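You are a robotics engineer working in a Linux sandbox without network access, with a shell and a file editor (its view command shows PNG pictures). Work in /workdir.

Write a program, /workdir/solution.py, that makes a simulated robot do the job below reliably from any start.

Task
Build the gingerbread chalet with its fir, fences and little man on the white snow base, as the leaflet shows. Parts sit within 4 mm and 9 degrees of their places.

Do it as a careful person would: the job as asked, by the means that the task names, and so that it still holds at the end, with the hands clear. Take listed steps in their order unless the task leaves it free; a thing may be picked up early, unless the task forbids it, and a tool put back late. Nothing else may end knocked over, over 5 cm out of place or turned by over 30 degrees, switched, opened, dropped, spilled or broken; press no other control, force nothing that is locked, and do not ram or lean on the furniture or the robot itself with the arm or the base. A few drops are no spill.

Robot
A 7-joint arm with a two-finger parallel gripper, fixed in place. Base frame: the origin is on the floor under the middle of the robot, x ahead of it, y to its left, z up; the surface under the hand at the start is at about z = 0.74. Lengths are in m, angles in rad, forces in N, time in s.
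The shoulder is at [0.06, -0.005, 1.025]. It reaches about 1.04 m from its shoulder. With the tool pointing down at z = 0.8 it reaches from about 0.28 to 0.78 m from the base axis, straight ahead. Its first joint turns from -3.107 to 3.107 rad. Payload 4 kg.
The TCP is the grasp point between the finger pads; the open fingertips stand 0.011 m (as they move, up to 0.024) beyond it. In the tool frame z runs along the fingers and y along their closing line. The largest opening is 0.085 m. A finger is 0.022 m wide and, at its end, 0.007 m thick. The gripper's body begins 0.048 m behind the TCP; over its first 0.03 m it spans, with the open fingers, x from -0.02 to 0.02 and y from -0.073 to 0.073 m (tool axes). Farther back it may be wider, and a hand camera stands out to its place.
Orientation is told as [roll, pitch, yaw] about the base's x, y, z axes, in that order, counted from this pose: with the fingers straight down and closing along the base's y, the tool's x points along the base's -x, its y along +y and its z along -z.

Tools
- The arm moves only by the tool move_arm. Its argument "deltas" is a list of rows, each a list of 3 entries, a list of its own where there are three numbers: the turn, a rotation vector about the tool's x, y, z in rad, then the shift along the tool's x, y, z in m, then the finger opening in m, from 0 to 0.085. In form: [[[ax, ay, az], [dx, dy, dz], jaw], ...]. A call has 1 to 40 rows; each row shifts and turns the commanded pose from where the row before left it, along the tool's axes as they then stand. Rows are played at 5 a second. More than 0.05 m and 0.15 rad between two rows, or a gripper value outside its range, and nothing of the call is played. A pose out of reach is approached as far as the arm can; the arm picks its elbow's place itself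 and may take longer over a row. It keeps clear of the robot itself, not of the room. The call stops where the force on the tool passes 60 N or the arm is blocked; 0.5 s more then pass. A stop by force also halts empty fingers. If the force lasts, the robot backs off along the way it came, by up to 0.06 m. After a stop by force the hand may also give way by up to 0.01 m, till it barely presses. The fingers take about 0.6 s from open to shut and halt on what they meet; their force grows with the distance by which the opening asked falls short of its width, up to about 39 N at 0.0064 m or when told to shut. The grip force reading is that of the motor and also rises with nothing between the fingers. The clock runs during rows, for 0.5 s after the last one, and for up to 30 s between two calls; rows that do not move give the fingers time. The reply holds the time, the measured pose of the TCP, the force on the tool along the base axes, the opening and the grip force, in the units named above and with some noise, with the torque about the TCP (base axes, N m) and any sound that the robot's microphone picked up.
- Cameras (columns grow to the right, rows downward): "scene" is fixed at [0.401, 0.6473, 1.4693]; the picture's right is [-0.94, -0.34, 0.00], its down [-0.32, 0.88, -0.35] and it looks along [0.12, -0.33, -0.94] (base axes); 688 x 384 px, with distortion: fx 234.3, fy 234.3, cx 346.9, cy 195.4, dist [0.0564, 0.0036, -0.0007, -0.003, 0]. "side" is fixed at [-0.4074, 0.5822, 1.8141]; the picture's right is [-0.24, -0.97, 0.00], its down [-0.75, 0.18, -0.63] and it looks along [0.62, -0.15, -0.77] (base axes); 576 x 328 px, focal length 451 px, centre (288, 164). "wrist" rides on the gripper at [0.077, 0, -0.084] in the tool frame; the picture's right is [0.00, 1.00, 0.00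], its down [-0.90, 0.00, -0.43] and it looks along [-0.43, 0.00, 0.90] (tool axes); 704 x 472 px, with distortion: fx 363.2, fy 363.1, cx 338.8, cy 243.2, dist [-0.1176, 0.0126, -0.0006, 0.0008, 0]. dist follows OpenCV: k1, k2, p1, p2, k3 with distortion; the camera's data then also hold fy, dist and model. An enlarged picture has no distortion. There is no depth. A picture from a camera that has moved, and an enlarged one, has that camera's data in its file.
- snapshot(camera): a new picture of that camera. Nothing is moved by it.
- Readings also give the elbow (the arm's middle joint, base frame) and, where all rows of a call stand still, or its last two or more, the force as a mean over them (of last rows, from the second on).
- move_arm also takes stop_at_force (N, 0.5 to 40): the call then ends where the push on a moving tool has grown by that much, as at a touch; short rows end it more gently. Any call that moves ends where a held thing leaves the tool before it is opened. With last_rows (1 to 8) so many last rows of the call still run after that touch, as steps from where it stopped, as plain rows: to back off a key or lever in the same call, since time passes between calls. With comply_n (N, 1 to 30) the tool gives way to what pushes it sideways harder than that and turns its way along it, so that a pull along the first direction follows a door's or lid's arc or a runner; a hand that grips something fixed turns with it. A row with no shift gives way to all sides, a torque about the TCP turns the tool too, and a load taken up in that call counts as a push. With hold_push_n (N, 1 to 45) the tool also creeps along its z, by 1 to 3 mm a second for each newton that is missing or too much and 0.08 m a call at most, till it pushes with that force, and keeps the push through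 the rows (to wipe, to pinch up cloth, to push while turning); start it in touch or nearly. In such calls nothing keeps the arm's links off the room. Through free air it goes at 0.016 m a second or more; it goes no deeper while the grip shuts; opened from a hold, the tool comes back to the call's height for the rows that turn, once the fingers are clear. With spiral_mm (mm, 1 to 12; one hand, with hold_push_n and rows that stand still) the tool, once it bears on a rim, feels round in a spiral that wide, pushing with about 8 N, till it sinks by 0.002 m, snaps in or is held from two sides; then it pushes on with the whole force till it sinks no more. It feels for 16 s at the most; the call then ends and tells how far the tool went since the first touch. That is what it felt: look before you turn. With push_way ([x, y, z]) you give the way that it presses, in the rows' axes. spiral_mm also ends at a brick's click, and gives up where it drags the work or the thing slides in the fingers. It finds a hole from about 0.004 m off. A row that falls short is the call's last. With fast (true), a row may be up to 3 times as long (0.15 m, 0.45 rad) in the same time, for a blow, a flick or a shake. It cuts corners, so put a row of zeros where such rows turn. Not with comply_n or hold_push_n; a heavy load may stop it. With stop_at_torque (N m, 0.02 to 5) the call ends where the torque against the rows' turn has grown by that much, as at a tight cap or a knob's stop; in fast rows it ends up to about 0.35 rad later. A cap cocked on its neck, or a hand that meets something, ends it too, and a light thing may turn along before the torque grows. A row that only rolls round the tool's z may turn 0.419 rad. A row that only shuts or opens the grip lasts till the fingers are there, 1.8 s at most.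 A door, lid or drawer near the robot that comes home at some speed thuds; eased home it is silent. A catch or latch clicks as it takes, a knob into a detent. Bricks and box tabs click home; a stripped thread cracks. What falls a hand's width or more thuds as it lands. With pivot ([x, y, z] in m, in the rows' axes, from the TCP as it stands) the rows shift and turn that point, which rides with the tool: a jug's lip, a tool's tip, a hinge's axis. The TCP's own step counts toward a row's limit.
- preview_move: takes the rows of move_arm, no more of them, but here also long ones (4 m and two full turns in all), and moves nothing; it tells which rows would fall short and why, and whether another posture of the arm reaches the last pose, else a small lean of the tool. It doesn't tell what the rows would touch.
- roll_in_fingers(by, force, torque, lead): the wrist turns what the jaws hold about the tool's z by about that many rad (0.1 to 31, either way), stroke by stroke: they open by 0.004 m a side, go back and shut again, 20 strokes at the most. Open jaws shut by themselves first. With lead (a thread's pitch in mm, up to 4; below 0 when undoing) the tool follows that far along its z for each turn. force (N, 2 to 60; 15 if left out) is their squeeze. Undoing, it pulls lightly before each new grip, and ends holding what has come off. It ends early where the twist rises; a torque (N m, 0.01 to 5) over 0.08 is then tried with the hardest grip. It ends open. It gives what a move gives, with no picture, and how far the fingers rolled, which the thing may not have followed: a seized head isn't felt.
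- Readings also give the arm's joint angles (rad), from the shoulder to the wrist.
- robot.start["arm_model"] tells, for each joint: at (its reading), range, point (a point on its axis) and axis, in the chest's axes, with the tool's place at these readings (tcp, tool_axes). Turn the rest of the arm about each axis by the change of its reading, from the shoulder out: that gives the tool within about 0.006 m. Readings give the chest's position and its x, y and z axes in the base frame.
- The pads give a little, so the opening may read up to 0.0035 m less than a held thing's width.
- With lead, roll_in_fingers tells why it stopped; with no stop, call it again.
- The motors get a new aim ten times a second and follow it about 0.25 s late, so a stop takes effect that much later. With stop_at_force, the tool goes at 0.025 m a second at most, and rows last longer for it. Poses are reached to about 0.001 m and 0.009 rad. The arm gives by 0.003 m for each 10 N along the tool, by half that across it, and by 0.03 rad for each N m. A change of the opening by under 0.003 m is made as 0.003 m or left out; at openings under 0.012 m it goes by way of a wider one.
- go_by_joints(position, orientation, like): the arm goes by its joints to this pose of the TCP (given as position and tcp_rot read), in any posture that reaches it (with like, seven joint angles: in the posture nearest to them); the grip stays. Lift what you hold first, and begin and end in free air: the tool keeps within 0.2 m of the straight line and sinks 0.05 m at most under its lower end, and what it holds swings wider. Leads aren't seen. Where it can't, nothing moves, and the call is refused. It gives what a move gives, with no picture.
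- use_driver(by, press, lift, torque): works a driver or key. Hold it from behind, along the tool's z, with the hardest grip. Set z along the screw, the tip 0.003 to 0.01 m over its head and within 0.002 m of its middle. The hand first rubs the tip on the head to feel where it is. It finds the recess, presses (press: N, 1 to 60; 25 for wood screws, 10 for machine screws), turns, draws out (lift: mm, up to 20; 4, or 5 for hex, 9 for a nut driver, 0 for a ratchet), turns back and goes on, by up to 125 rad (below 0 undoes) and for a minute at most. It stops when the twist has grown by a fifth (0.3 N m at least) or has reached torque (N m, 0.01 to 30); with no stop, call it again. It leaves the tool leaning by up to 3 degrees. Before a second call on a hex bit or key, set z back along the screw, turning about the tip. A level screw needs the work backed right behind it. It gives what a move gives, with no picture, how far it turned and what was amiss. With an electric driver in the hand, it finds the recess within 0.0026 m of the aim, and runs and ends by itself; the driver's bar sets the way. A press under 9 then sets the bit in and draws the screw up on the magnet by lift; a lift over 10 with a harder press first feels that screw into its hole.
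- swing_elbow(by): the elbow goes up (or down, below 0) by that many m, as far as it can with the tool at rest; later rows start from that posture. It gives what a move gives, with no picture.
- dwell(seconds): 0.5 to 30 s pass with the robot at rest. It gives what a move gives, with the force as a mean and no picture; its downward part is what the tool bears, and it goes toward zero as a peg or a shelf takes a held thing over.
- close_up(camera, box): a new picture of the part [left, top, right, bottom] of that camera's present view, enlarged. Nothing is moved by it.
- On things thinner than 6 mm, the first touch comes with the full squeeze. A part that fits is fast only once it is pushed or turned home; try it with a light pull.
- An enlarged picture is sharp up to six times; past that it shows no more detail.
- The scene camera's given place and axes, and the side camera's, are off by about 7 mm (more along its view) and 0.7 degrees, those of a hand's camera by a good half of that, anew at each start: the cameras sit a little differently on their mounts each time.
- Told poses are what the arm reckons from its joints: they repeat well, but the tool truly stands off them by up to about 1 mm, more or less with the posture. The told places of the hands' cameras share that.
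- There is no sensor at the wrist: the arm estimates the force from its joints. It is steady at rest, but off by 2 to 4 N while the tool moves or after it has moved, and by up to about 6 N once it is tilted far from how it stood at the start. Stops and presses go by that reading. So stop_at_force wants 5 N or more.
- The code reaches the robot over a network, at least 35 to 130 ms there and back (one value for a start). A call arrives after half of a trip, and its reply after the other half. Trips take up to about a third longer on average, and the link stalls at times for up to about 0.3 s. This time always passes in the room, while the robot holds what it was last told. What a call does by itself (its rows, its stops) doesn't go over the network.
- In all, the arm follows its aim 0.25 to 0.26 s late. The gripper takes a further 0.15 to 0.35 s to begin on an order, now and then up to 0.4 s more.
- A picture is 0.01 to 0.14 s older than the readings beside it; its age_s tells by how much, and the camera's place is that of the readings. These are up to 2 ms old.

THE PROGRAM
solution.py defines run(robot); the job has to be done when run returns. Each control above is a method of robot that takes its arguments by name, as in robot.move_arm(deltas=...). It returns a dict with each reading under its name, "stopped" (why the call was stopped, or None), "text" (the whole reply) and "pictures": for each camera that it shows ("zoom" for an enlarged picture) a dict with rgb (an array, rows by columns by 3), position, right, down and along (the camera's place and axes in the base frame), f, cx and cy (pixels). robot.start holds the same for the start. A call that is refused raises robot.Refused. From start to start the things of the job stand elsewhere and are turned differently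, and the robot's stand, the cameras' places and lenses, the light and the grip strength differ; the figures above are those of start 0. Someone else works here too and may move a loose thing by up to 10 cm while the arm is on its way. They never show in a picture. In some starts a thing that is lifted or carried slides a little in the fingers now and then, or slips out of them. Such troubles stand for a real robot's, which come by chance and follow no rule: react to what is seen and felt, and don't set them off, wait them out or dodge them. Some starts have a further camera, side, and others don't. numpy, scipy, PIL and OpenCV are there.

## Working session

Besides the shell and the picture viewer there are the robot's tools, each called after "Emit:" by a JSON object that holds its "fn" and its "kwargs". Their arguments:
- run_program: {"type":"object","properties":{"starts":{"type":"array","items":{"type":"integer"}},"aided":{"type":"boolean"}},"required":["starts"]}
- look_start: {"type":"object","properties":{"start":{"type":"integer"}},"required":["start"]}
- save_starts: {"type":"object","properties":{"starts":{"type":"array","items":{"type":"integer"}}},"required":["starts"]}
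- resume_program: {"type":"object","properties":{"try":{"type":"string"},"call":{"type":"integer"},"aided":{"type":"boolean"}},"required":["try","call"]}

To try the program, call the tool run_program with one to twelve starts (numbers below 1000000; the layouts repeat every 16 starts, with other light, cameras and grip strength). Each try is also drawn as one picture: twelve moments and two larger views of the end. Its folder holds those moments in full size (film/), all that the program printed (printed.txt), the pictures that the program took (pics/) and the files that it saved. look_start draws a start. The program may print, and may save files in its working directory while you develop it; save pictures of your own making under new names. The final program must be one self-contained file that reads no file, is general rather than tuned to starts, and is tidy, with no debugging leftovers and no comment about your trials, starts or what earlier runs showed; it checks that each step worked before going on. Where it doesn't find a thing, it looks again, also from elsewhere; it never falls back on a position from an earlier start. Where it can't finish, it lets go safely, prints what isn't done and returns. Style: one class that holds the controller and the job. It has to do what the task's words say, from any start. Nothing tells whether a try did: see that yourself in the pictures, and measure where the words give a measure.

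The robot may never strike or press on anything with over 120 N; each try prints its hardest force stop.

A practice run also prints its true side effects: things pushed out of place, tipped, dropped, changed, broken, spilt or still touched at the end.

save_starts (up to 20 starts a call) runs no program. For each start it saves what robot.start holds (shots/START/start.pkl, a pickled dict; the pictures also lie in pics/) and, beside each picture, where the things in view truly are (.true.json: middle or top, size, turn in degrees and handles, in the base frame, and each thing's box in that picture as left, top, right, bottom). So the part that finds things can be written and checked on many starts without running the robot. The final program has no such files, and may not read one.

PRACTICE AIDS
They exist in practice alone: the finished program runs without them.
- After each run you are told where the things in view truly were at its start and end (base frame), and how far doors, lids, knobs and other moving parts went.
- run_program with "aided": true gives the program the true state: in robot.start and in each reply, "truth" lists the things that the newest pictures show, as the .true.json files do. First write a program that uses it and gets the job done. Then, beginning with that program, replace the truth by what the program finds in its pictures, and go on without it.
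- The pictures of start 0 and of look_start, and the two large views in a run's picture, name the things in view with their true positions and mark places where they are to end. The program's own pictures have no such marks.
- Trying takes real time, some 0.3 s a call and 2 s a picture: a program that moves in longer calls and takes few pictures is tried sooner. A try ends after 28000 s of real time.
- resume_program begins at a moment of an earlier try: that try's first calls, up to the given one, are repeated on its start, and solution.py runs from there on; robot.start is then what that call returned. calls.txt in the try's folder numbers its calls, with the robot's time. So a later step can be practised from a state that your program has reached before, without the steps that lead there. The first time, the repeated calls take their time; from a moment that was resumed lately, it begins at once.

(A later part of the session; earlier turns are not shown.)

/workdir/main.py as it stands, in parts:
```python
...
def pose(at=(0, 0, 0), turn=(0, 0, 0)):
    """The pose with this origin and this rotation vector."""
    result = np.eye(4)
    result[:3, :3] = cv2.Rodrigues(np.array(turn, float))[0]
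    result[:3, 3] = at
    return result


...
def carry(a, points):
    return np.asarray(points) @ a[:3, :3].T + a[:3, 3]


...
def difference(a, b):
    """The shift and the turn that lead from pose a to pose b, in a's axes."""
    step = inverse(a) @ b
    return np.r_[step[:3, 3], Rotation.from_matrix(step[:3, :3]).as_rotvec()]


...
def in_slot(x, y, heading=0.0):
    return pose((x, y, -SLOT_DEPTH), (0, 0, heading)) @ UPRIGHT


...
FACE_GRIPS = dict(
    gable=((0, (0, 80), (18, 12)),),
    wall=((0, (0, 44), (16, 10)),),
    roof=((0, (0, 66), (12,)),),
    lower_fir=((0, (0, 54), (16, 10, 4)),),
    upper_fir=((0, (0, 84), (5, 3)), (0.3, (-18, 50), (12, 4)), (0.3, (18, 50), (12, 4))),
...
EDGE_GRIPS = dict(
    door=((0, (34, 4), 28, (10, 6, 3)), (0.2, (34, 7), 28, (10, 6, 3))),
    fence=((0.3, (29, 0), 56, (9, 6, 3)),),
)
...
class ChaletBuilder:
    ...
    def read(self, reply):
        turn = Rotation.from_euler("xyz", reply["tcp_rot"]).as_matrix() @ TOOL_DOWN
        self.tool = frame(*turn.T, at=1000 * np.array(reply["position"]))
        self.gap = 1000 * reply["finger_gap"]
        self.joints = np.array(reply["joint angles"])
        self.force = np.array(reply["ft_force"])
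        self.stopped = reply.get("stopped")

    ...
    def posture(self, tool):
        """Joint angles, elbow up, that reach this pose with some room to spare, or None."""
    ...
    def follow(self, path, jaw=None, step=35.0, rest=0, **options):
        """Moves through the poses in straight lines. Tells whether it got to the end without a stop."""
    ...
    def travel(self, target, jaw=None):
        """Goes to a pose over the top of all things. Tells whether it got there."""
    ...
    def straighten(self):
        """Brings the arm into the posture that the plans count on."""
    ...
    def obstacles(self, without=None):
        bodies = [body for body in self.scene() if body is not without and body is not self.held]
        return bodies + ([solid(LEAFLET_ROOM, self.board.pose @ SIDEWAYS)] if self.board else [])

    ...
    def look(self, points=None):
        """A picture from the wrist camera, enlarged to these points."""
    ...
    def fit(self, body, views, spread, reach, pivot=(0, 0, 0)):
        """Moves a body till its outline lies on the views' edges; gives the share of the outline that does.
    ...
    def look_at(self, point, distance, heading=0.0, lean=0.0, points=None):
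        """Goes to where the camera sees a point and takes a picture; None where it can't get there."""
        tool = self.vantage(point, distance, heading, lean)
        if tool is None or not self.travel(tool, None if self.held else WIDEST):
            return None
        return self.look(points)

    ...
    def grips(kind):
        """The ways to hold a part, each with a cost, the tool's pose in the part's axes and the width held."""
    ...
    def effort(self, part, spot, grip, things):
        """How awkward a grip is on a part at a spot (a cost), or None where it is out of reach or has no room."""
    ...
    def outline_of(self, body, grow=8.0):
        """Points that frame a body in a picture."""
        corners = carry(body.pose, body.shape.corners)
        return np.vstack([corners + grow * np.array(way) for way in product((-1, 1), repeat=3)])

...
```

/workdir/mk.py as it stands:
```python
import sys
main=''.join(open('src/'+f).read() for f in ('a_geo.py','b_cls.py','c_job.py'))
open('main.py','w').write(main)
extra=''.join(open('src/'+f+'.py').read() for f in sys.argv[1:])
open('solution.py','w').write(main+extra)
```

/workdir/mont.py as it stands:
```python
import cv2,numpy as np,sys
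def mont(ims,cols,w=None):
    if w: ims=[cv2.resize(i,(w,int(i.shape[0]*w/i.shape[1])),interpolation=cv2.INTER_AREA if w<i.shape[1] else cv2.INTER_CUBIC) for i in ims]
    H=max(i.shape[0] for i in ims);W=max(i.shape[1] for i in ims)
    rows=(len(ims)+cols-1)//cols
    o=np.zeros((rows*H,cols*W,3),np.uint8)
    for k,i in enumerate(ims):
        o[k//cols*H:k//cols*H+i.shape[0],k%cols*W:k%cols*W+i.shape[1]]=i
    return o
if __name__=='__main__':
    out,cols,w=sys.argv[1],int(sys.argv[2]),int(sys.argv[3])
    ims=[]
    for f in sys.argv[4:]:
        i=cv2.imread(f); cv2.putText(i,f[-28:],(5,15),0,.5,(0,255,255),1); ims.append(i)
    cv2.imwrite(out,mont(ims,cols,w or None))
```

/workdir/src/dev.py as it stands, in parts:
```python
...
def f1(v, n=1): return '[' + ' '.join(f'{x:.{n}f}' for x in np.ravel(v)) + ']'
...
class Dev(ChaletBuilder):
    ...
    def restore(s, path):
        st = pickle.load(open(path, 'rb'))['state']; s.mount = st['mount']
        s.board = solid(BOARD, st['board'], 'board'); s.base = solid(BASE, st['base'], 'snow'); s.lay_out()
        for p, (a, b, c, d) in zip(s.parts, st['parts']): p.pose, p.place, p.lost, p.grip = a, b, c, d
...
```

```bash
cd /workdir; cut -c1-220 runs/013_start0/log.txt
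```

```text
   71 EMPTY 6.0>6.4/0.1 6.0>6.9/0.0 6.0>5.5/0.0
   78 EMPTY 7.0>7.6/0.0 7.0>7.1/0.0 7.0>6.4/0.1
   84 EMPTY 7.2>6.9/0.1 7.2>8.0/0.1 7.2>6.4/0.0
   91 EMPTY 7.4>6.4/0.0 7.4>7.1/0.0 7.4>6.9/0.0
   98 EMPTY 7.6>7.6/0.1 7.6>6.9/0.1 7.6>8.0/0.1
  104 EMPTY 8.0>8.0/0.1 8.0>8.0/0.1 8.0>8.0/0.1
  111 EMPTY 9.0>9.7/0.1 9.0>9.7/0.1 9.0>9.2/0.0
  118 EMPTY 9.2>8.5/0.1 9.2>8.7/0.1 9.2>9.9/0.1
  125 EMPTY 9.4>9.9/0.0 9.4>9.9/0.1 9.4>9.9/0.1
  132 EMPTY 12.0>12.0/0.1 12.0>12.0/0.0 12.0>12.0/0.1
  139 EMPTY 27.0>26.9/0.1 27.0>26.9/0.0 27.0>26.9/0.1
  149 EMPTY small 9.6>9.9/0.1 9.4>9.9/0.1 9.2>9.9/0.0 9.0>9.9/0.1 8.8>9.9/0.1 8.6>9.9/0.2 8.0>7.6/0.1 7.5>7.6/0.1 7.3>7.6/0.0 7.1>7.6/0.2 7.3>7.6/0.0
  154 EMPTY small 28.0>27.6/0.0 27.8>27.6/0.0 27.0>27.6/0.1 26.4>27.6/0.1 26.0>27.6/0.1
  160 fit1 L[1] gable 0.91/106 [1.21 -0.09 0.46][-2 -1 0]
  172 GRIP gable 0.4 9.6>9.9/2.2 (9.6>9.9/2.0) 9.6>9.9/1.3 9.6>9.9/0.5 9.6>9.9/0.0
  182 GRIP gable 0.6 9.4>9.9/0.1 (9.4>9.9/0.1) 9.4>9.9/0.1 9.4>9.9/0.0 9.4>9.9/0.1
  193 GRIP gable 0.8 9.2>9.7/4.4 (9.2>9.7/4.3) 9.2>9.7/2.3 9.2>9.9/1.9 9.2>9.9/1.3
  204 GRIP gable 1.0 9.0>9.9/0.8 (9.0>9.9/0.2) 9.0>9.7/4.8 9.0>9.7/2.8 9.0>9.9/1.7
  207 TEXT stopped in row 1: the held thing left the tool; the commanded pose is now the measured one | None []
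  216 GRIP gable 1.2 8.8>8.5/2.1 (8.8>8.7/2.2) 8.8>9.2/0.1 8.8>8.7/1.2 8.8>9.2/0.1
  253 PUSH gable 8.8>9.2/0.2 0.0:-1.2/0.0 -1.2:-1.2/0.1 -2.0:-1.7/0.0 -3.2:-1.8/0.0 -4.4:-1.7/0.0 -5.2:-1.7/0.0 -6.4:-0.8/0.0 -6.9:-0.5/0.0
  257 fit2 L[2] roof 0.88/124 [0.75 0.02 0.10][1 -1 -0]
  270 GRIP roof 0.4 7.6>7.6/3.8 (7.6>7.6/3.8) 7.6>8.0/1.6 7.6>8.0/0.4 7.6>8.0/0.5
  280 GRIP roof 0.6 7.4>8.0/0.0 (7.4>8.0/0.1) 7.4>8.0/0.0 7.4>8.5/0.1 7.4>8.0/3.2
  291 GRIP roof 0.8 7.2>8.0/1.9 (7.2>8.0/1.4) 7.2>8.0/1.2 7.2>8.0/0.4 7.2>8.0/0.1
  302 GRIP roof 1.0 7.0>7.6/4.3 (7.0>7.6/4.1) 7.0>8.0/2.7 7.0>8.0/1.4 7.0>8.0/0.2
  312 GRIP roof 1.2 6.8>7.6/5.0 (6.8>7.6/5.4) 6.8>7.6/2.8 6.8>8.0/1.6 6.8>7.1/26.7
  349 PUSH roof 6.9>7.6/2.4 -0.2:-0.9/1.5 -0.4:1.0/2.1 -1.1:0.9/2.2 -2.7:0.3/2.3 -3.2:0.3/2.9 -4.9:0.1/2.4 -5.3:0.3/1.9 -6.8:1.0/2.7
  359 fit3 L[3] lower_fir 0.93/86 [0.74 -0.09 0.13][-0 -1 0]
  371 GRIP lower_fir 0.4 7.6>8.0/4.2 (7.6>8.0/4.0) 7.6>8.0/0.6 7.6>8.0/0.0 7.6>8.0/0.0
  381 GRIP lower_fir 0.6 7.4>8.0/5.0 (7.4>8.0/5.1) 7.4>8.0/0.4 7.4>8.0/0.1 7.4>8.0/0.1
  392 GRIP lower_fir 0.8 7.2>8.0/5.0 (7.2>8.0/5.5) 7.2>8.0/1.1 7.2>8.0/0.0 7.2>8.0/0.0
  399 TEXT None | None ['heard: crash']
  403 GRIP lower_fir 1.0 7.0>8.0/5.5 (7.0>8.0/4.9) 7.0>10.3/21.9 7.0>6.4/0.1 7.0>7.1/0.1
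  414 GRIP lower_fir 1.2 6.8>6.9/0.0 (6.8>6.9/0.1) 6.8>7.1/0.0 6.8>6.9/0.0 6.8>7.6/0.0
  451 PUSH lower_fir 6.9>6.0/0.0 0.6:-1.5/0.0 -0.5:-1.4/0.1 -1.6:-1.8/0.1 -2.8:-1.8/0.0 -3.8:-0.9/0.0 -4.8:-0.7/0.0 -6.0:-1.6/0.0 -6.8:-2.3/0.0
  456 fit4 L[4] man 0.63/64 [0.44 -0.02 0.53][-9 -2 -0]
  468 GRIP man 0.4 7.6>8.0/0.1 (7.6>8.0/0.1) 7.6>8.5/0.0 7.6>8.0/1.4 7.6>8.0/1.0
  478 GRIP man 0.6 7.4>8.0/0.7 (7.4>8.0/0.7) 7.4>8.0/0.0 7.4>8.0/0.1 7.4>8.5/0.1
  489 GRIP man 0.8 7.2>7.6/3.6 (7.2>7.6/3.7) 7.2>8.0/1.4 7.2>8.0/1.3 7.2>8.0/0.6
  500 GRIP man 1.0 7.0>7.6/5.4 (7.0>7.6/5.6) 7.0>8.0/2.8 7.0>8.0/1.1 7.0>8.0/1.0
  511 GRIP man 1.2 6.8>7.6/5.7 (6.8>7.6/5.7) 6.8>7.6/2.9 6.8>6.9/25.9 6.8>7.1/2.6
  548 PUSH man 6.9>7.6/0.0 -0.3:-1.8/0.1 -1.1:-1.8/0.0 -2.3:-0.5/0.0 -3.3:-1.1/0.0 -4.2:-0.8/0.1 -5.2:-0.6/0.1 -6.3:-1.2/0.1 -7.3:-1.7/0.0
  564 fit5 L[5] door 0.67/65 [0.70 -0.06 -0.06][9 12 0]
  576 GRIP door 0.4 27.6>28.1/1.4 (27.6>28.1/0.9) 27.6>28.1/0.0 27.6>28.1/0.1 27.6>28.1/0.0
  586 GRIP door 0.6 27.4>28.1/2.6 (27.4>28.1/2.4) 27.4>28.1/0.1 27.4>28.1/0.2 27.4>28.1/2.7
  597 GRIP door 0.8 27.2>28.1/0.8 (27.2>28.1/1.4) 27.2>28.1/3.1 27.2>28.1/0.9 27.2>28.1/3.2
  608 GRIP door 1.0 27.0>28.1/3.9 (27.0>28.1/3.0) 27.0>28.1/3.6 27.0>28.1/3.8 27.0>28.1/3.5
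  618 GRIP door 1.2 26.8>28.1/3.3 (26.8>28.1/3.6) 26.8>28.1/3.7 26.8>28.1/3.9 26.8>28.1/3.8
  651 PUSH door 26.9>28.1/3.6 -0.7:-1.7/4.1 -0.7:0.3/3.2 -1.0:1.3/4.4 -1.6:1.2/4.3 -2.4:1.4/4.0 -3.5:1.3/4.1 -4.6:1.2/3.6 -5.9:0.7/3.7
```

```bash
cd /workdir; cat > src/exp1.py <<'E'

def run(robot):
    c = Dev(robot)
    log = c.log; c.log = lambda *a: None if 'mv' in a[0] else log(*a)
    Z = [0, 0, 0]
    def ask(*js, shift=0):
        c.read(robot.move_arm(deltas=[[Z, [shift / 1000, 0, 0], j / 1000] for j in js])); return c.gap
    for j in (7.4, 9.4, 27.4):
        for off in (2, 3.1, 4, 5, 6, 7, 8, 10, 14):
            out = []
            for k in range(6):
                if off < 4: ask(j + 12)
                a = ask(j + off); b = ask(j); out.append(f'{a:.1f}>{b:.1f}')
            log('E', j, off, *out)
    j = 7.4
    for name, js in (('ramp3', [j + 9, j + 6, j + 3, j]), ('ramp1', list(j + np.arange(9, -1, -1.))), ('hold', [j + 6, j + 6, j + 6, j, j, j])):
        out = []
        for k in range(8):
            ask(j + 12); out.append(f'{ask(*js):.1f}')
        log(name, *out)
    out = []
    for k in range(8):
        ask(j + 6); out.append(f'{ask(j, j, j, j, shift=0.5 * (-1) ** k):.1f}')
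    log('moving', *out)
    log(c.reply['text'])
E
python3 mk.py dev exp1
```

```text
(no output)
```

Emit:
{"fn": "resume_program", "kwargs": {"try": "010_start0", "call": 38}}

```text
start 0: the program ran to its end; ended at 588 s after 425 calls; force stops 0; side effects: none; picture: runs/014_start0/film.png
truly, at the start (base frame, m): snow base middle [0.442, 0.343, 0.765], turned -45.0 degrees; gingerbread gable middle [0.322, 0.506, 0.805], turned -45.0 degrees; gingerbread wall middle [0.244, 0.428, 0.781], turned -45.0 degrees; gingerbread roof middle [0.223, 0.576, 0.791], turned -45.0 degrees; white chocolate fence middle [0.619, 0.095, 0.772], turned -45.0 degrees; gingerbread gable middle [0.361, 0.544, 0.805], turned -45.0 degrees; gingerbread wall middle [0.283, 0.467, 0.781], turned -45.0 degrees; gingerbread roof middle [0.265, 0.619, 0.791], turned -45.0 degrees; white chocolate fence middle [0.658, 0.134, 0.772], turned -45.0 degrees; candy stick middle [0.173, 0.527, 0.766], turned -116.0 degrees; chocolate door middle [0.697, 0.173, 0.779], turned -45.0 degrees; fir half with a split top middle [0.594, 0.233, 0.79], turned -45.0 degrees; fir half with a split foot middle [0.633, 0.272, 0.799], turned -45.0 degrees; gingerbread man middle [0.534, 0.173, 0.787], turned -45.0 degrees; chalet board middle [0.435, 0.336, 0.752], turned -45.0 degrees
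truly, at the end (base frame, m): snow base middle [0.442, 0.343, 0.765], turned -45.0 degrees; gingerbread gable middle [0.322, 0.506, 0.805], turned -45.0 degrees; gingerbread wall middle [0.244, 0.428, 0.781], turned -45.0 degrees; gingerbread roof middle [0.223, 0.576, 0.791], turned -45.0 degrees; white chocolate fence middle [0.619, 0.095, 0.772], turned -45.0 degrees; gingerbread gable middle [0.361, 0.544, 0.805], turned -45.0 degrees; gingerbread wall middle [0.283, 0.467, 0.781], turned -45.0 degrees; gingerbread roof middle [0.265, 0.619, 0.791], turned -45.0 degrees; white chocolate fence middle [0.658, 0.134, 0.772], turned -45.0 degrees; candy stick middle [0.173, 0.527, 0.766], turned -116.0 degrees; chocolate door middle [0.697, 0.173, 0.779], turned -45.0 degrees; fir half with a split top middle [0.594, 0.233, 0.79], turned -45.0 degrees; fir half with a split foot middle [0.633, 0.272, 0.799], turned -45.0 degrees; gingerbread man middle [0.534, 0.173, 0.787], turned -45.0 degrees; chalet board middle [0.435, 0.336, 0.752], turned -45.0 degrees; chalet leaflet middle [0.624, 0.587, 0.873], turned -51.0 degrees
resumed keys ['0.81 times; it has an f, cx and cy of its own', 'arm_model', 'chest axes', 'chest position', 'clock', 'elbow', 'finger_force', 'finger_gap', 'ft_force', 'joint angles', 'pictures', 'position', 'stopped', 'tcp_rot', 'text', 'wrist_torque']
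```

```bash
cd /workdir; cut -c1-220 runs/014_start0/log.txt
```

```text
   81 E 7.4 2 8.5>8.5 8.7>8.7 9.9>8.5 8.5>8.5 9.2>8.0 9.9>6.9
  102 E 7.4 3.1 10.8>7.1 10.3>7.1 10.3>7.1 10.3>7.6 10.3>7.6 10.8>8.0
  117 E 7.4 4 11.3>6.4 11.5>6.9 10.8>8.0 11.3>6.9 10.8>8.0 10.8>8.0
  130 E 7.4 5 12.9>8.0 12.9>8.0 12.9>7.6 12.9>7.6 12.4>7.1 12.4>6.9
  144 E 7.4 6 13.6>7.1 13.1>6.9 13.6>7.6 13.6>7.1 13.1>6.9 13.6>7.6
  157 E 7.4 7 14.5>6.9 14.0>8.0 14.0>8.0 14.0>8.0 14.0>8.0 14.0>8.5
  171 E 7.4 8 15.2>6.4 15.6>7.1 15.2>6.9 15.6>7.6 15.6>6.9 14.7>8.0
  184 E 7.4 10 17.3>8.0 17.3>8.5 17.3>6.9 17.7>7.6 17.7>7.1 17.3>6.4
  198 E 7.4 14 21.6>7.1 21.2>8.0 21.2>8.5 21.2>6.9 21.6>7.1 21.2>6.9
  220 E 9.4 2 10.8>9.9 11.3>9.9 10.8>9.9 11.3>8.7 11.5>9.7 11.5>9.2
  241 E 9.4 3.1 12.4>8.7 12.9>9.2 12.4>8.7 12.9>9.7 12.4>8.7 12.0>9.9
  257 E 9.4 4 13.1>9.9 13.1>9.9 13.1>9.9 13.1>9.9 13.1>9.9 13.1>9.9
  270 E 9.4 5 14.0>9.9 14.0>9.9 14.0>9.9 14.0>9.9 14.0>9.9 14.0>9.9
  283 E 9.4 6 15.2>9.9 15.2>9.9 15.2>9.9 15.2>9.9 14.7>9.9 14.7>9.9
  297 E 9.4 7 16.1>9.9 16.1>9.9 16.1>9.9 16.1>9.9 16.1>9.9 16.1>9.9
  310 E 9.4 8 16.8>9.9 16.8>9.9 16.8>9.9 16.8>9.9 16.8>9.9 16.8>9.9
  324 E 9.4 10 18.9>9.9 18.9>9.9 18.9>9.9 18.9>9.9 18.9>9.9 18.9>9.9
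  337 E 9.4 14 22.8>9.9 22.8>9.9 22.8>9.9 22.8>9.9 22.8>9.9 22.8>9.9
  356 E 27.4 2 28.8>28.8 28.8>28.8 28.8>28.8 28.8>28.8 28.8>28.8 28.8>28.8
  378 E 27.4 3.1 30.8>26.9 30.8>26.9 30.8>26.9 30.8>26.9 30.8>26.9 30.8>28.1
  392 E 27.4 4 32.0>28.1 32.0>28.1 32.0>28.1 32.0>28.1 32.0>28.1 32.0>28.1
  405 E 27.4 5 32.9>28.1 32.9>28.1 32.9>28.1 32.9>28.1 32.9>28.1 32.9>28.1
  418 E 27.4 6 34.0>28.1 34.0>28.1 34.0>28.1 34.0>28.1 34.0>28.1 34.0>28.1
  432 E 27.4 7 34.7>28.1 34.7>28.1 34.7>28.1 34.7>28.1 34.7>28.1 34.7>28.1
  444 E 27.4 8 36.1>28.1 36.1>28.1 36.1>28.1 36.1>28.1 36.1>28.1 36.1>28.1
  458 E 27.4 10 38.0>28.1 38.0>28.1 38.0>28.1 38.0>28.1 38.0>28.1 38.0>28.1
  472 E 27.4 14 42.1>28.1 42.1>28.1 42.1>28.1 42.1>28.1 42.1>28.1 42.1>28.1
  499 ramp3 9.7 7.1 8.0 13.1 7.6 7.1 7.1 6.4
  536 ramp1 6.9 7.6 6.4 7.1 8.7 6.4 9.2 8.0
  565 hold 7.6 7.6 6.9 8.0 8.0 8.0 8.0 7.6
  588 moving 7.6 7.1 6.9 7.6 7.1 8.5 6.9 7.6
  588 clock: 587.5
position: [0.2378, 0.4759, 0.9777]
tcp_rot: [-0.002, 0.449, -2.03]
ft_force: [0.0, 0.4, -2.6]
wrist_torque: [0.23, -0.23, 0.03]
finger_gap: 0.0076
finger_force: 0.1
joint angles: [0.991, 0.291, -0.319, 1.876, 0.304, 0.562, -0.387]
elbow: [0.1301, 0.097, 1.428]
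joints allow a turn about the tool's z of: [3.142, -4.189]
chest position: [-0.0002, -0.0001, 1.025]
chest axes: [[1.0, 0.0, 0.0], [0.0, 1.0, 0.0], [0.0, 0.0, 1.0]]
```

```bash
cd /workdir; cat > src/exp1.py <<'E'

def run(robot):
    c = Dev(robot); c.restore('/workdir/runs/010_start0/F009.pk'); P = c.parts
    c.straighten()
    log = c.log; c.log = lambda *a: None if 'mv' in a[0] else log(*a)
    def ask(j, rest=1):
        c.follow([], j, rest=rest); return c.gap, c.reply['finger_force']
    FACE_GRIPS['door'] = ((0, (0, 40), (10,)),); del EDGE_GRIPS['door']
    part = P[4]; things = c.obstacles(part)
    g = [g for g in sorted(c.grips(part.kind), key=lambda g: g.cost)[:30] if c.effort(part, Record(pose=part.pose, place=None), g, things) is not None][0]
    take = part.pose @ g.tool
    c.travel(take @ pose((0, 0, -55)), g.width + 14)
    v = c.look(c.outline_of(part)); c.fit(part, [v], (2, 0.3, 2, 0.02, 0.02, 0), 7); take = part.pose @ g.tool
    c.follow([take], step=15)
    for j in (7.8, 7.6, 7.4, 7.2):
        for st in (12, 12.5, 13, 14, 15, 16, 18, 22):
            out = []
            for n in range(6):
                a = ask(st); b = ask(j); out.append(f'{a[0]:.1f}>{b[0]:.1f}/{b[1]:.1f}')
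            log('G', j, st, *out)
    ask(22); c.follow([take @ pose((0, 0, -55))], step=20)
E
python3 mk.py dev exp1
```

```text
(no output)
```

Emit:
{"fn": "resume_program", "kwargs": {"try": "010_start0", "call": 38}}

```text
start 0: the program ran to its end; ended at 508 s after 394 calls; force stops 0; side effects: none; picture: runs/015_start0/film.png
truly, at the start (base frame, m): snow base middle [0.442, 0.343, 0.765], turned -45.0 degrees; gingerbread gable middle [0.322, 0.506, 0.805], turned -45.0 degrees; gingerbread wall middle [0.244, 0.428, 0.781], turned -45.0 degrees; gingerbread roof middle [0.223, 0.576, 0.791], turned -45.0 degrees; white chocolate fence middle [0.619, 0.095, 0.772], turned -45.0 degrees; gingerbread gable middle [0.361, 0.544, 0.805], turned -45.0 degrees; gingerbread wall middle [0.283, 0.467, 0.781], turned -45.0 degrees; gingerbread roof middle [0.265, 0.619, 0.791], turned -45.0 degrees; white chocolate fence middle [0.658, 0.134, 0.772], turned -45.0 degrees; candy stick middle [0.173, 0.527, 0.766], turned -116.0 degrees; chocolate door middle [0.697, 0.173, 0.779], turned -45.0 degrees; fir half with a split top middle [0.594, 0.233, 0.79], turned -45.0 degrees; fir half with a split foot middle [0.633, 0.272, 0.799], turned -45.0 degrees; gingerbread man middle [0.534, 0.173, 0.787], turned -45.0 degrees; chalet board middle [0.435, 0.336, 0.752], turned -45.0 degrees
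truly, at the end (base frame, m): snow base middle [0.442, 0.343, 0.765], turned -45.0 degrees; gingerbread gable middle [0.322, 0.506, 0.805], turned -45.0 degrees; gingerbread wall middle [0.244, 0.428, 0.781], turned -45.0 degrees; gingerbread roof middle [0.223, 0.576, 0.791], turned -45.0 degrees; white chocolate fence middle [0.619, 0.095, 0.772], turned -45.0 degrees; gingerbread gable middle [0.361, 0.544, 0.805], turned -45.0 degrees; gingerbread wall middle [0.283, 0.467, 0.781], turned -45.0 degrees; gingerbread roof middle [0.265, 0.619, 0.791], turned -45.0 degrees; white chocolate fence middle [0.658, 0.134, 0.772], turned -45.0 degrees; candy stick middle [0.173, 0.527, 0.766], turned -116.0 degrees; chocolate door middle [0.698, 0.172, 0.779], turned -45.0 degrees; fir half with a split top middle [0.594, 0.233, 0.79], turned -45.0 degrees; fir half with a split foot middle [0.633, 0.272, 0.799], turned -45.0 degrees; gingerbread man middle [0.534, 0.173, 0.787], turned -45.0 degrees; chalet board middle [0.435, 0.336, 0.752], turned -45.0 degrees; chalet leaflet middle [0.624, 0.587, 0.873], turned -51.0 degrees
resumed keys ['0.81 times; it has an f, cx and cy of its own', 'arm_model', 'chest axes', 'chest position', 'clock', 'elbow', 'finger_force', 'finger_gap', 'ft_force', 'joint angles', 'pictures', 'position', 'stopped', 'tcp_rot', 'text', 'wrist_torque']
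```

```bash
cd /workdir; cut -c1-220 runs/015_start0/log.txt
```

```text
   72 fit1 L[1] door 0.72/80 [0.89 -0.04 -0.60][11 -8 -0]
   88 G 7.8 12 12.0>8.5/0.0 12.4>8.0/3.9 11.5>8.0/1.5 12.0>8.0/0.0 12.0>8.0/0.0 12.0>8.0/0.0
  101 G 7.8 12.5 12.0>8.5/0.1 12.4>8.5/0.0 12.9>8.0/1.7 12.9>8.0/0.6 12.9>8.0/0.1 12.9>8.0/0.0
  114 G 7.8 13 13.1>8.5/0.1 13.1>8.5/0.1 12.4>8.0/1.8 12.9>8.0/1.0 12.9>8.0/0.6 12.9>8.0/0.1
  127 G 7.8 14 14.0>8.5/0.0 14.5>8.5/0.0 13.6>8.0/2.5 13.6>8.0/1.2 14.0>8.0/0.2 14.0>8.0/0.0
  140 G 7.8 15 15.2>8.0/0.0 15.2>8.5/0.0 14.5>8.0/2.4 14.7>8.0/1.1 14.7>8.0/0.0 14.7>8.0/0.0
  154 G 7.8 16 16.1>8.0/0.2 16.1>8.5/0.0 16.3>8.0/2.7 15.6>8.0/1.3 16.1>8.0/0.2 16.1>8.0/0.0
  168 G 7.8 18 17.9>8.0/0.0 17.9>8.5/0.1 18.4>8.0/3.1 17.7>8.0/1.3 17.9>8.0/0.2 17.9>8.0/0.1
  182 G 7.8 22 22.1>8.0/0.0 22.1>8.5/0.0 22.3>8.0/3.2 21.6>8.0/1.7 22.1>8.0/0.1 22.1>8.0/0.0
  195 G 7.6 12 12.0>8.0/0.1 12.0>8.5/0.0 12.4>8.0/3.5 11.5>8.0/1.4 12.0>8.0/0.3 12.0>8.0/0.1
  209 G 7.6 12.5 12.0>8.0/0.0 12.0>8.5/0.2 12.4>8.0/4.1 12.9>8.0/1.4 12.9>8.0/0.6 12.9>8.0/0.0
  222 G 7.6 13 12.9>8.0/0.0 13.1>8.5/0.1 13.1>8.0/3.6 12.9>8.0/1.6 12.9>8.0/0.6 12.9>8.0/0.1
  236 G 7.6 14 14.0>8.0/0.1 14.0>8.5/0.0 14.5>8.0/3.8 13.6>8.0/1.3 14.0>8.0/0.5 14.0>8.0/0.1
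  249 G 7.6 15 15.2>8.0/0.1 15.2>8.5/0.1 15.2>8.0/3.5 14.7>8.0/1.1 14.7>8.0/0.9 14.7>8.0/0.1
  263 G 7.6 16 16.1>8.0/0.1 16.1>8.5/0.1 16.3>8.0/3.5 15.6>8.0/1.4 16.1>8.0/0.4 16.1>8.0/0.1
  277 G 7.6 18 17.9>8.0/0.2 17.9>8.5/0.0 18.4>8.0/3.3 17.7>8.0/1.5 17.9>8.0/0.5 17.9>8.0/0.1
  290 G 7.6 22 22.1>8.0/0.0 22.1>8.5/0.1 22.3>8.0/4.1 21.6>8.0/1.5 22.1>8.0/0.1 22.1>8.0/0.1
  303 G 7.4 12 12.0>8.0/0.0 12.0>8.5/0.0 12.4>8.0/3.5 11.5>8.0/1.5 12.0>8.0/0.1 12.0>8.0/0.1
  317 G 7.4 12.5 12.9>8.0/0.1 12.0>8.5/0.0 12.4>8.0/3.6 12.9>8.0/0.8 12.9>8.0/0.5 12.9>8.0/0.0
  330 G 7.4 13 12.9>8.0/0.1 13.1>8.5/0.0 13.1>8.0/4.5 12.9>8.0/1.8 12.9>8.0/0.3 12.9>8.0/0.0
  343 G 7.4 14 14.0>8.0/0.0 14.0>8.5/0.0 14.5>8.0/3.3 13.6>8.0/1.2 14.0>8.0/0.7 14.0>8.0/0.0
  356 G 7.4 15 14.7>8.0/0.1 15.2>8.5/0.1 15.2>8.0/3.4 14.7>8.0/1.2 14.7>8.0/0.0 14.7>8.0/0.1
  370 G 7.4 16 16.1>8.0/0.1 16.1>8.5/0.1 16.3>8.0/3.3 15.6>8.0/1.8 16.1>8.0/0.5 16.1>8.0/0.1
  384 G 7.4 18 17.9>8.0/0.0 17.9>8.5/0.0 18.4>8.0/3.7 17.7>8.0/1.4 17.9>8.0/0.8 17.9>8.0/0.0
  398 G 7.4 22 22.1>8.0/0.1 22.1>8.5/0.1 22.3>8.0/3.5 21.6>8.0/1.5 22.1>8.0/0.1 22.1>8.0/0.1
  411 G 7.2 12 12.0>8.0/0.0 12.0>8.0/5.1 11.5>8.0/2.2 12.0>8.0/1.2 12.0>8.0/0.4 12.0>8.0/0.1
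  424 G 7.2 12.5 12.0>8.0/0.1 12.0>8.0/4.4 12.9>8.0/1.2 12.9>8.0/0.5 12.9>8.0/0.0 12.0>8.0/0.0
  438 G 7.2 13 13.1>8.0/5.0 12.9>8.0/1.6 12.9>8.0/0.3 12.9>8.0/0.1 12.9>8.0/0.0 13.1>8.0/5.5
  451 G 7.2 14 13.6>8.0/2.3 14.0>8.0/0.9 14.0>8.0/0.5 14.0>8.0/0.1 14.0>8.0/4.7 13.6>8.0/2.0
  465 G 7.2 15 14.7>8.0/0.6 14.7>8.0/0.3 14.7>8.0/0.1 15.2>8.0/5.1 14.5>8.0/1.3 14.7>8.0/0.7
  478 G 7.2 16 16.1>8.0/0.1 16.1>8.0/0.1 16.1>8.0/5.6 15.6>8.0/1.7 16.1>8.0/0.9 16.1>8.0/0.2
  492 G 7.2 18 17.9>8.0/0.0 17.9>8.0/5.3 17.7>8.0/2.0 17.9>8.0/0.4 17.9>8.0/0.3 17.9>8.0/0.0
  506 G 7.2 22 22.1>8.0/5.1 21.6>8.0/2.4 22.1>8.0/0.4 22.1>8.0/0.6 22.1>8.0/0.1 22.1>8.0/6.2
```

```bash
cd /workdir; python3 - <<'E'
import cv2,numpy as np
from mont import mont
ims=[]
for n in (3,8,11,16,19,21,29,25,32):
    i=cv2.imread(f'runs/012_start0/L{n:03d}.png'); h,w=i.shape[:2]; print(n,i.shape)
    i=cv2.resize(i,(int(w*640/h),640),interpolation=cv2.INTER_CUBIC); w=i.shape[1]
    ims.append(i[:,w//2-110:w//2+110])
cv2.imwrite('v/g3.png',np.hstack(ims))
E
```

```text
3 (474, 704, 3)
8 (474, 704, 3)
11 (474, 704, 3)
16 (474, 704, 3)
19 (474, 704, 3)
21 (474, 704, 3)
29 (474, 704, 3)
25 (474, 704, 3)
32 (474, 704, 3)
```

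View /workdir/v/g3.png

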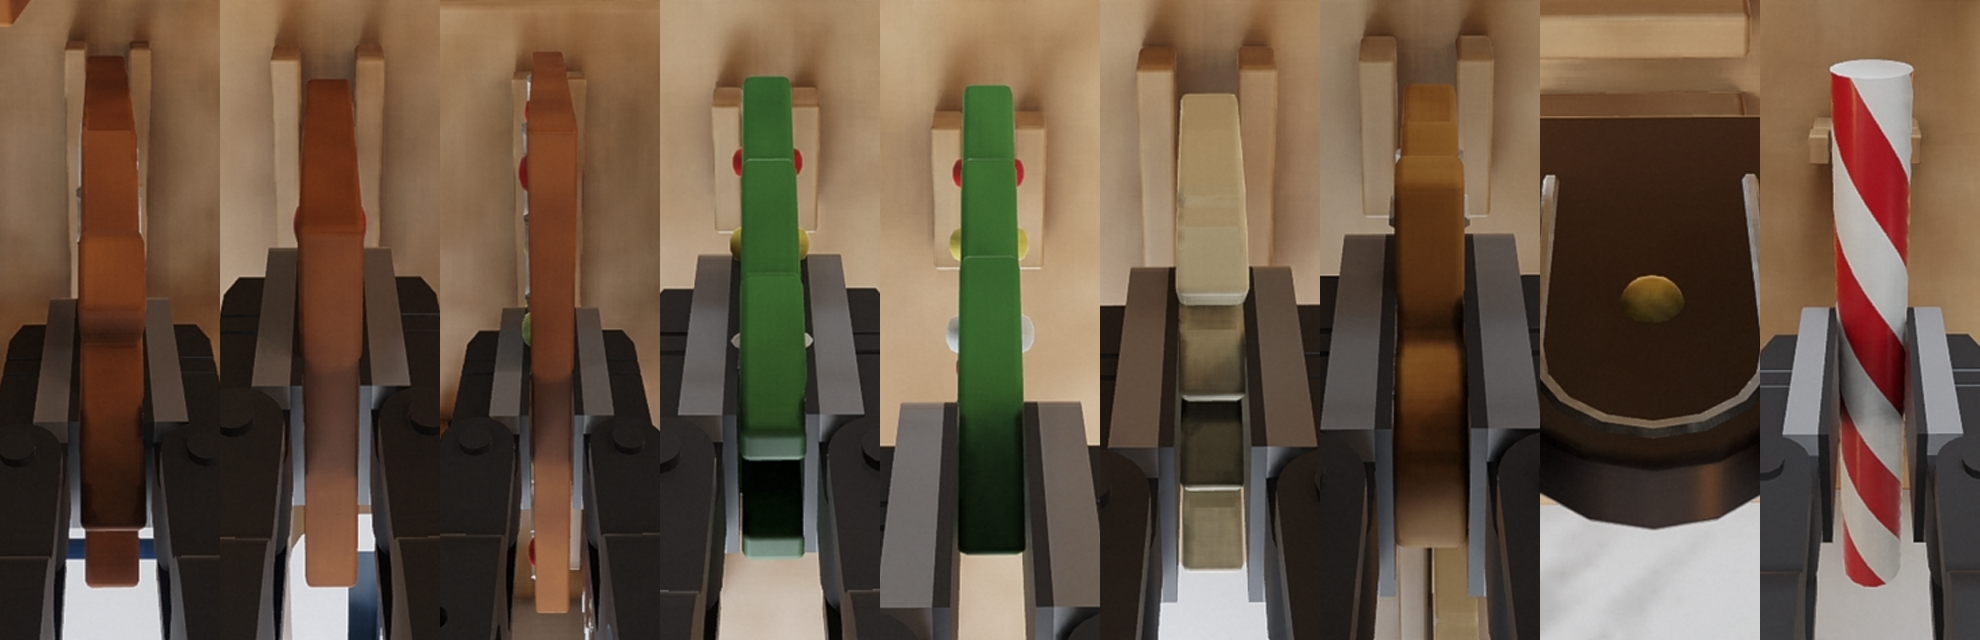

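```bash
cd /workdir; cat > src/exp1.py <<'E'

def run(robot):
    c = Dev(robot); c.restore('/workdir/runs/010_start0/F009.pk'); P = c.parts
    c.straighten()
    log = c.log; c.log = lambda *a: None if 'mv' in a[0] else log(*a)
    g = sorted(c.grips('gable'), key=lambda g: g.cost)[0]
    T = c.base.pose @ in_slot(-30, 70) @ pose((0, 40, 0)) @ g.tool
    if c.posture(T) is None: T = T @ pose(turn=(0, 0, np.pi))
    c.travel(T); log(f1(T[:3, :3], 2))
    def show(name, poses):
        for p in poses:
            c.follow([p]); d = difference(T, c.tool); a = difference(T, p)
            log(name, f1(a[:3], 2), f1(a[3:] * 1000), '->', f1(d[:3], 2), f1(d[3:] * 1000), 'base', f1(c.tool[:3, 3] - T[:3, 3]), f1(c.force))
    show('z', [T @ pose((0, 0, z)) for z in (0, 0, 1, 2, 3, 5, 8, 8.3, 8.6, 8.9, 9.2, 4, 0, -10, 0)])
    show('y', [T @ pose((0, y, 0)) for y in np.r_[np.arange(0, 2.1, .15), np.arange(2, -.1, -.2)]])
    show('r', [T @ pose(turn=(r / 1000, 0, 0)) for r in np.arange(0, 21, 2)])
E
python3 mk.py dev exp1
```

```text
(no output)
```

Emit:
{"fn": "resume_program", "kwargs": {"try": "010_start0", "call": 38}}

```text
start 0: the program ran to its end; ended at 109 s after 58 calls; force stops 0; side effects: none; picture: runs/016_start0/film.png
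truly, at the start (base frame, m): snow base middle [0.442, 0.343, 0.765], turned -45.0 degrees; gingerbread gable middle [0.322, 0.506, 0.805], turned -45.0 degrees; gingerbread wall middle [0.244, 0.428, 0.781], turned -45.0 degrees; gingerbread roof middle [0.223, 0.576, 0.791], turned -45.0 degrees; white chocolate fence middle [0.619, 0.095, 0.772], turned -45.0 degrees; gingerbread gable middle [0.361, 0.544, 0.805], turned -45.0 degrees; gingerbread wall middle [0.283, 0.467, 0.781], turned -45.0 degrees; gingerbread roof middle [0.265, 0.619, 0.791], turned -45.0 degrees; white chocolate fence middle [0.658, 0.134, 0.772], turned -45.0 degrees; candy stick middle [0.173, 0.527, 0.766], turned -116.0 degrees; chocolate door middle [0.697, 0.173, 0.779], turned -45.0 degrees; fir half with a split top middle [0.594, 0.233, 0.79], turned -45.0 degrees; fir half with a split foot middle [0.633, 0.272, 0.799], turned -45.0 degrees; gingerbread man middle [0.534, 0.173, 0.787], turned -45.0 degrees; chalet board middle [0.435, 0.336, 0.752], turned -45.0 degrees
truly, at the end (base frame, m): snow base middle [0.442, 0.343, 0.765], turned -45.0 degrees; gingerbread gable middle [0.322, 0.506, 0.805], turned -45.0 degrees; gingerbread wall middle [0.244, 0.428, 0.781], turned -45.0 degrees; gingerbread roof middle [0.223, 0.576, 0.791], turned -45.0 degrees; white chocolate fence middle [0.619, 0.095, 0.772], turned -45.0 degrees; gingerbread gable middle [0.361, 0.544, 0.805], turned -45.0 degrees; gingerbread wall middle [0.283, 0.467, 0.781], turned -45.0 degrees; gingerbread roof middle [0.265, 0.619, 0.791], turned -45.0 degrees; white chocolate fence middle [0.658, 0.134, 0.772], turned -45.0 degrees; candy stick middle [0.173, 0.527, 0.766], turned -116.0 degrees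; chocolate door middle [0.697, 0.173, 0.779], turned -45.0 degrees; fir half with a split top middle [0.594, 0.233, 0.79], turned -45.0 degrees; fir half with a split foot middle [0.633, 0.272, 0.799], turned -45.0 degrees; gingerbread man middle [0.534, 0.173, 0.787], turned -45.0 degrees; chalet board middle [0.435, 0.336, 0.752], turned -45.0 degrees; chalet leaflet middle [0.624, 0.587, 0.873], turned -51.0 degrees
resumed keys ['0.81 times; it has an f, cx and cy of its own', 'arm_model', 'chest axes', 'chest position', 'clock', 'elbow', 'finger_force', 'finger_gap', 'ft_force', 'joint angles', 'pictures', 'position', 'stopped', 'tcp_rot', 'text', 'wrist_torque']
```

```bash
cd /workdir; cut -c6-220 runs/016_start0/log.txt | sed 's/-0.00/0/g; s/0\.00/0/g; s/-0\.0 /0 /g'
```

```text
 [-0.71 0.71 0 0.71 0.71 0 0 0 -1.00]
 z [0 0 0] [0.0 0.0 0.0] -> [0.32 0.01 0.08] [0 -2.0 -1.2] base [-0.2 0.2 -0.1] [0.4 0.3 -1.6]
 z [0 0 0] [0.0 0.0 0.0] -> [0.25 0.08 -0.02] [0 -2.0 -1.2] base [-0.1 0.2 0.0] [0.4 0.2 -1.5]
 z [0 0 1.00] [0.0 0.0 0.0] -> [0.11 -0.06 1.08] [0 -2.0 -1.2] base [-0.1 0.0 -1.1] [0.0 0.1 -1.6]
 z [0 0 2.00] [0.0 0.0 0.0] -> [0.04 0.15 1.98] [0 -2.0 -1.2] base [0.1 0.1 -2.0] [0.3 0.4 -1.6]
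 z [0 0 3.00] [0.0 0.0 0.0] -> [0.25 -0.06 2.98] [0 -2.0 -1.2] base [-0.2 0.1 -3.0] [0.7 0.4 -1.2]
 z [0 0 5.00] [0.0 0.0 0.0] -> [0.04 0.15 4.48] [0 -2.0 -1.2] base [0.1 0.1 -4.5] [0.6 0.2 -1.8]
 z [0 0 8.00] [0.0 0.0 0.0] -> [0.11 0.51 8.08] [0 -2.0 -1.2] base [0.3 0.4 -8.1] [0.3 -0.6 -1.3]
 z [0 0 8.30] [0.0 0.0 0.0] -> [0.11 0.51 7.78] [0 -2.0 -1.2] base [0.3 0.4 -7.8] [0.1 -0.6 -1.3]
 z [0 0 8.60] [0.0 0.0 0.0] -> [0.11 0.51 8.78] [0 -2.0 -1.2] base [0.3 0.4 -8.8] [0.2 -0.8 -0.4]
 z [0 0 8.90] [0.0 0.0 0.0] -> [0.11 0.51 8.88] [0 -2.0 -1.2] base [0.3 0.4 -8.9] [0.0 -0.8 -0.5]
 z [0 0 9.20] [0.0 0.0 0.0] -> [0.11 0.51 8.78] [0 -2.0 -1.2] base [0.3 0.4 -8.8] [0.4 -1.0 -0.5]
 z [0 0 4.00] [0.0 0.0 0.0] -> [-0.03 0.37 3.78] [0 -2.0 -1.2] base [0.3 0.2 -3.8] [-0.2 -1.1 -1.2]
 z [0 0 0] [0.0 0.0 0.0] -> [0.11 0.08 -0.12] [-2.0 -2.0 -1.2] base [0 0.1 0.1] [0.5 0.6 -0.1]
 z [0 0 -10] [0.0 0.0 0.0] -> [-0.04 -0.48 -10.52] [0 -2.0 -1.2] base [-0.3 -0.4 10.5] [0.2 0.6 -1.0]
 z [0 0 0] [0.0 0.0 0.0] -> [-0.11 0.01 -0.22] [0 -2.0 -1.2] base [0.1 -0.1 0.2] [0.4 0.2 -1.8]
 y [0 0 0] [0.0 0.0 0.0] -> [-0.03 -0.06 -0.52] [0 -2.0 -1.2] base [0 -0.1 0.5] [0.4 0.1 -1.4]
 y [0 0.15 0] [0.0 0.0 0.0] -> [-0.03 -0.06 -0.52] [0 -2.0 -1.2] base [0 -0.1 0.5] [0.5 0.1 -1.5]
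 y [0 0.30 0] [0.0 0.0 0.0] -> [-0.03 -0.06 -0.42] [0 -2.0 -1.2] base [0 -0.1 0.4] [0.5 0.2 -1.6]
 y [0 0.45 0] [0.0 0.0 0.0] -> [-0.03 -0.06 -0.42] [0 -2.0 -1.2] base [0 -0.1 0.4] [0.6 0.1 -1.5]
 y [0 0.60 0] [0.0 0.0 0.0] -> [-0.03 -0.06 -0.42] [0 -2.0 -1.2] base [0 -0.1 0.4] [0.3 0.1 -1.5]
 y [0 0.75 0] [0.0 0.0 0.0] -> [-0.46 0.93 -0.32] [0 -2.0 -1.2] base [1.0 0.3 0.3] [0.8 0.0 -1.3]
 y [0 0.90 0] [0.0 0.0 0.0] -> [-0.46 0.93 -0.32] [0 -2.0 -1.2] base [1.0 0.3 0.3] [1.0 -0.2 -1.4]
 y [0 1.05 0] [0.0 0.0 0.0] -> [-0.46 0.93 -0.32] [0 -2.0 -1.2] base [1.0 0.3 0.3] [0.9 -0.1 -1.5]
 y [0 1.20 0] [0.0 0.0 0.0] -> [-0.46 0.93 -0.32] [0 -2.0 -1.2] base [1.0 0.3 0.3] [0.9 -0.2 -1.5]
 y [0 1.35 0] [0.0 0.0 0.0] -> [-0.46 0.93 -0.32] [0 -2.0 -1.2] base [1.0 0.3 0.3] [0.8 0.0 -1.5]
 y [0 1.50 0] [0.0 0.0 0.0] -> [0.67 1.50 -0.42] [0 -2.0 -1.2] base [0.6 1.5 0.4] [1.0 -0.1 -0.6]
 y [0 1.65 0] [0.0 0.0 0.0] -> [0.53 1.50 -0.32] [0 -2.0 -1.2] base [0.7 1.4 0.3] [1.0 0.0 -0.6]
 y [0 1.80 0] [0.0 0.0 0.0] -> [0.53 1.50 -0.32] [0 -2.0 -1.2] base [0.7 1.4 0.3] [1.0 0.1 -0.7]
 y [0 1.95 0] [0.0 0.0 0.0] -> [0.04 2.27 -0.62] [0 -2.0 -1.2] base [1.6 1.6 0.6] [1.7 -0.4 -1.3]
 y [0 2.10 0] [0.0 0.0 0.0] -> [0.11 2.20 -0.52] [0 -2.0 -1.2] base [1.5 1.6 0.5] [1.6 -0.5 -1.2]
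 y [0 2.00 0] [0.0 0.0 0.0] -> [0.18 2.27 -0.62] [0 -2.0 -1.2] base [1.5 1.7 0.6] [1.4 -0.3 -1.2]
 y [0 1.80 0] [0.0 0.0 0.0] -> [0.18 2.27 -0.52] [0 -2.0 -1.2] base [1.5 1.7 0.5] [1.6 -0.3 -1.1]
 y [0 1.60 0] [0.0 0.0 0.0] -> [0.11 1.64 -0.42] [-2.0 -2.0 -1.2] base [1.1 1.2 0.4] [0.8 0.3 -1.3]
 y [0 1.40 0] [0.0 0.0 0.0] -> [-0.03 1.64 -0.02] [0 -2.0 -1.2] base [1.2 1.1 0.0] [0.7 0.2 -1.5]
 y [0 1.20 0] [0.0 0.0 0.0] -> [0.04 1.71 -0.12] [0 -2.0 -1.2] base [1.2 1.2 0.1] [0.7 0.1 -1.5]
 y [0 1.00 0] [0.0 0.0 0.0] -> [0.60 0.72 -0.32] [0 -2.0 -1.2] base [0.1 0.9 0.3] [0.1 -0.1 -1.4]
 y [0 0.80 0] [0.0 0.0 0.0] -> [0.53 0.79 -0.32] [0 -2.0 -1.2] base [0.2 0.9 0.3] [0.3 -0.1 -1.6]
 y [0 0.60 0] [0.0 0.0 0.0] -> [-0.25 0.15 0.18] [0 -2.0 -1.2] base [0.3 -0.1 -0.2] [0.5 -0.5 -1.3]
 y [0 0.40 0] [0.0 0.0 0.0] -> [-0.25 0.15 -0.22] [0 -2.0 -1.2] base [0.3 -0.1 0.2] [0.6 -0.1 -1.1]
 y [0 0.20 0] [0.0 0.0 0.0] -> [-0.25 0.15 -0.12] [0 -2.0 -1.2] base [0.3 -0.1 0.1] [0.4 -0.2 -1.1]
 y [0 0 0] [0.0 0.0 0.0] -> [-0.25 0.15 -0.12] [0 -2.0 -1.2] base [0.3 -0.1 0.1] [0.7 -0.1 -1.2]
 r [0 0 0] [0.0 0.0 0.0] -> [-0.25 0.15 -0.12] [0 -2.0 -1.2] base [0.3 -0.1 0.1] [0.4 -0.2 -1.1]
 r [0 0 0] [2.0 0 -0.0] -> [-0.25 0.15 -0.12] [0 -2.0 -1.2] base [0.3 -0.1 0.1] [0.5 -0.2 -1.2]
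 r [0 0 0] [4.0 0 -0.0] -> [0.11 -0.62 -0.32] [0 -2.0 -1.2] base [-0.5 -0.4 0.3] [1.1 -0.5 -0.3]
 r [0 0 0] [6.0 0 0.0] -> [0.04 -0.55 -0.52] [7.0 2.0 -1.2] base [-0.4 -0.4 0.5] [1.7 -1.5 0.4]
 r [0 0 0] [8.0 0 0.0] -> [-0.04 -0.48 -0.32] [7.0 2.0 -1.2] base [-0.3 -0.4 0.3] [1.8 -1.6 0.4]
 r [0 0 0] [10.0 0.0 0.0] -> [0.04 -0.55 -0.42] [7.0 2.0 -1.2] base [-0.4 -0.4 0.4] [1.8 -1.5 0.1]
 r [0 0 0] [12.0 0 0.0] -> [-0.04 -0.48 -0.42] [7.0 2.0 -1.2] base [-0.3 -0.4 0.4] [1.7 -1.5 0.2]
 r [0 0 0] [14.0 0 0.0] -> [0.04 -0.55 -0.42] [7.0 2.0 -1.2] base [-0.4 -0.4 0.4] [1.8 -1.5 0.3]
 r [0 0 0] [16.0 0 0.0] -> [0.67 -0.34 0.38] [16.0 -2.0 -0.2] base [-0.7 0.2 -0.4] [0.5 -0.8 -0.8]
 r [0 0 0] [18.0 0 0.0] -> [0.60 -0.27 0.08] [14.0 -2.0 -0.2] base [-0.6 0.2 -0.1] [0.1 -0.6 -0.7]
 r [0 0 0] [20.0 0.0 0.0] -> [0.67 -0.34 0.18] [14.0 -2.0 -0.2] base [-0.7 0.2 -0.2] [0.2 -0.6 -0.7]
```

```bash
cd /workdir; cat > src/exp1.py <<'E'

def run(robot):
    c = Dev(robot); c.restore('/workdir/runs/010_start0/F009.pk'); P = c.parts
    c.straighten()
    for k in (0, 2, 5, 8, 9, 12, 10, 4, 7):
        part = P[k]; mid = carry(part.pose, (part.shape.low + part.shape.high) / 2)
        views = []
        for heading, lean in ((0.0, 0.75), (0.9, 0.6), (-0.9, 0.6)):
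            b = np.arctan2(mid[1], mid[0]); f = -part.pose[:3, 2]; h = np.arctan2(f[1], f[0]) - b + heading
            v = c.look_at(mid, 210, h, lean, c.outline_of(part, 8))
            if v: views.append(v)
        if views: c.fit(part, views, (2, .5, 1, .02, .02, .005), 5)
E
python3 mk.py dev exp1
```

```text
(no output)
```

Emit:
{"fn": "resume_program", "kwargs": {"try": "010_start0", "call": 38}}

```text
start 0: the program ran to its end; ended at 222 s after 109 calls; force stops 0; side effects: none; picture: runs/017_start0/film.png
truly, at the start (base frame, m): snow base middle [0.442, 0.343, 0.765], turned -45.0 degrees; gingerbread gable middle [0.322, 0.506, 0.805], turned -45.0 degrees; gingerbread wall middle [0.244, 0.428, 0.781], turned -45.0 degrees; gingerbread roof middle [0.223, 0.576, 0.791], turned -45.0 degrees; white chocolate fence middle [0.619, 0.095, 0.772], turned -45.0 degrees; gingerbread gable middle [0.361, 0.544, 0.805], turned -45.0 degrees; gingerbread wall middle [0.283, 0.467, 0.781], turned -45.0 degrees; gingerbread roof middle [0.265, 0.619, 0.791], turned -45.0 degrees; white chocolate fence middle [0.658, 0.134, 0.772], turned -45.0 degrees; candy stick middle [0.173, 0.527, 0.766], turned -116.0 degrees; chocolate door middle [0.697, 0.173, 0.779], turned -45.0 degrees; fir half with a split top middle [0.594, 0.233, 0.79], turned -45.0 degrees; fir half with a split foot middle [0.633, 0.272, 0.799], turned -45.0 degrees; gingerbread man middle [0.534, 0.173, 0.787], turned -45.0 degrees; chalet board middle [0.435, 0.336, 0.752], turned -45.0 degrees
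truly, at the end (base frame, m): snow base middle [0.442, 0.343, 0.765], turned -45.0 degrees; gingerbread gable middle [0.322, 0.506, 0.805], turned -45.0 degrees; gingerbread wall middle [0.244, 0.428, 0.781], turned -45.0 degrees; gingerbread roof middle [0.223, 0.576, 0.791], turned -45.0 degrees; white chocolate fence middle [0.619, 0.095, 0.772], turned -45.0 degrees; gingerbread gable middle [0.361, 0.544, 0.805], turned -45.0 degrees; gingerbread wall middle [0.283, 0.467, 0.781], turned -45.0 degrees; gingerbread roof middle [0.265, 0.619, 0.791], turned -45.0 degrees; white chocolate fence middle [0.658, 0.134, 0.772], turned -45.0 degrees; candy stick middle [0.173, 0.527, 0.766], turned -116.0 degrees; chocolate door middle [0.697, 0.173, 0.779], turned -45.0 degrees; fir half with a split top middle [0.594, 0.233, 0.79], turned -45.0 degrees; fir half with a split foot middle [0.633, 0.272, 0.799], turned -45.0 degrees; gingerbread man middle [0.534, 0.173, 0.787], turned -45.0 degrees; chalet board middle [0.435, 0.336, 0.752], turned -45.0 degrees; chalet leaflet middle [0.624, 0.587, 0.873], turned -51.0 degrees
resumed keys ['0.81 times; it has an f, cx and cy of its own', 'arm_model', 'chest axes', 'chest position', 'clock', 'elbow', 'finger_force', 'finger_gap', 'ft_force', 'joint angles', 'pictures', 'position', 'stopped', 'tcp_rot', 'text', 'wrist_torque']
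```

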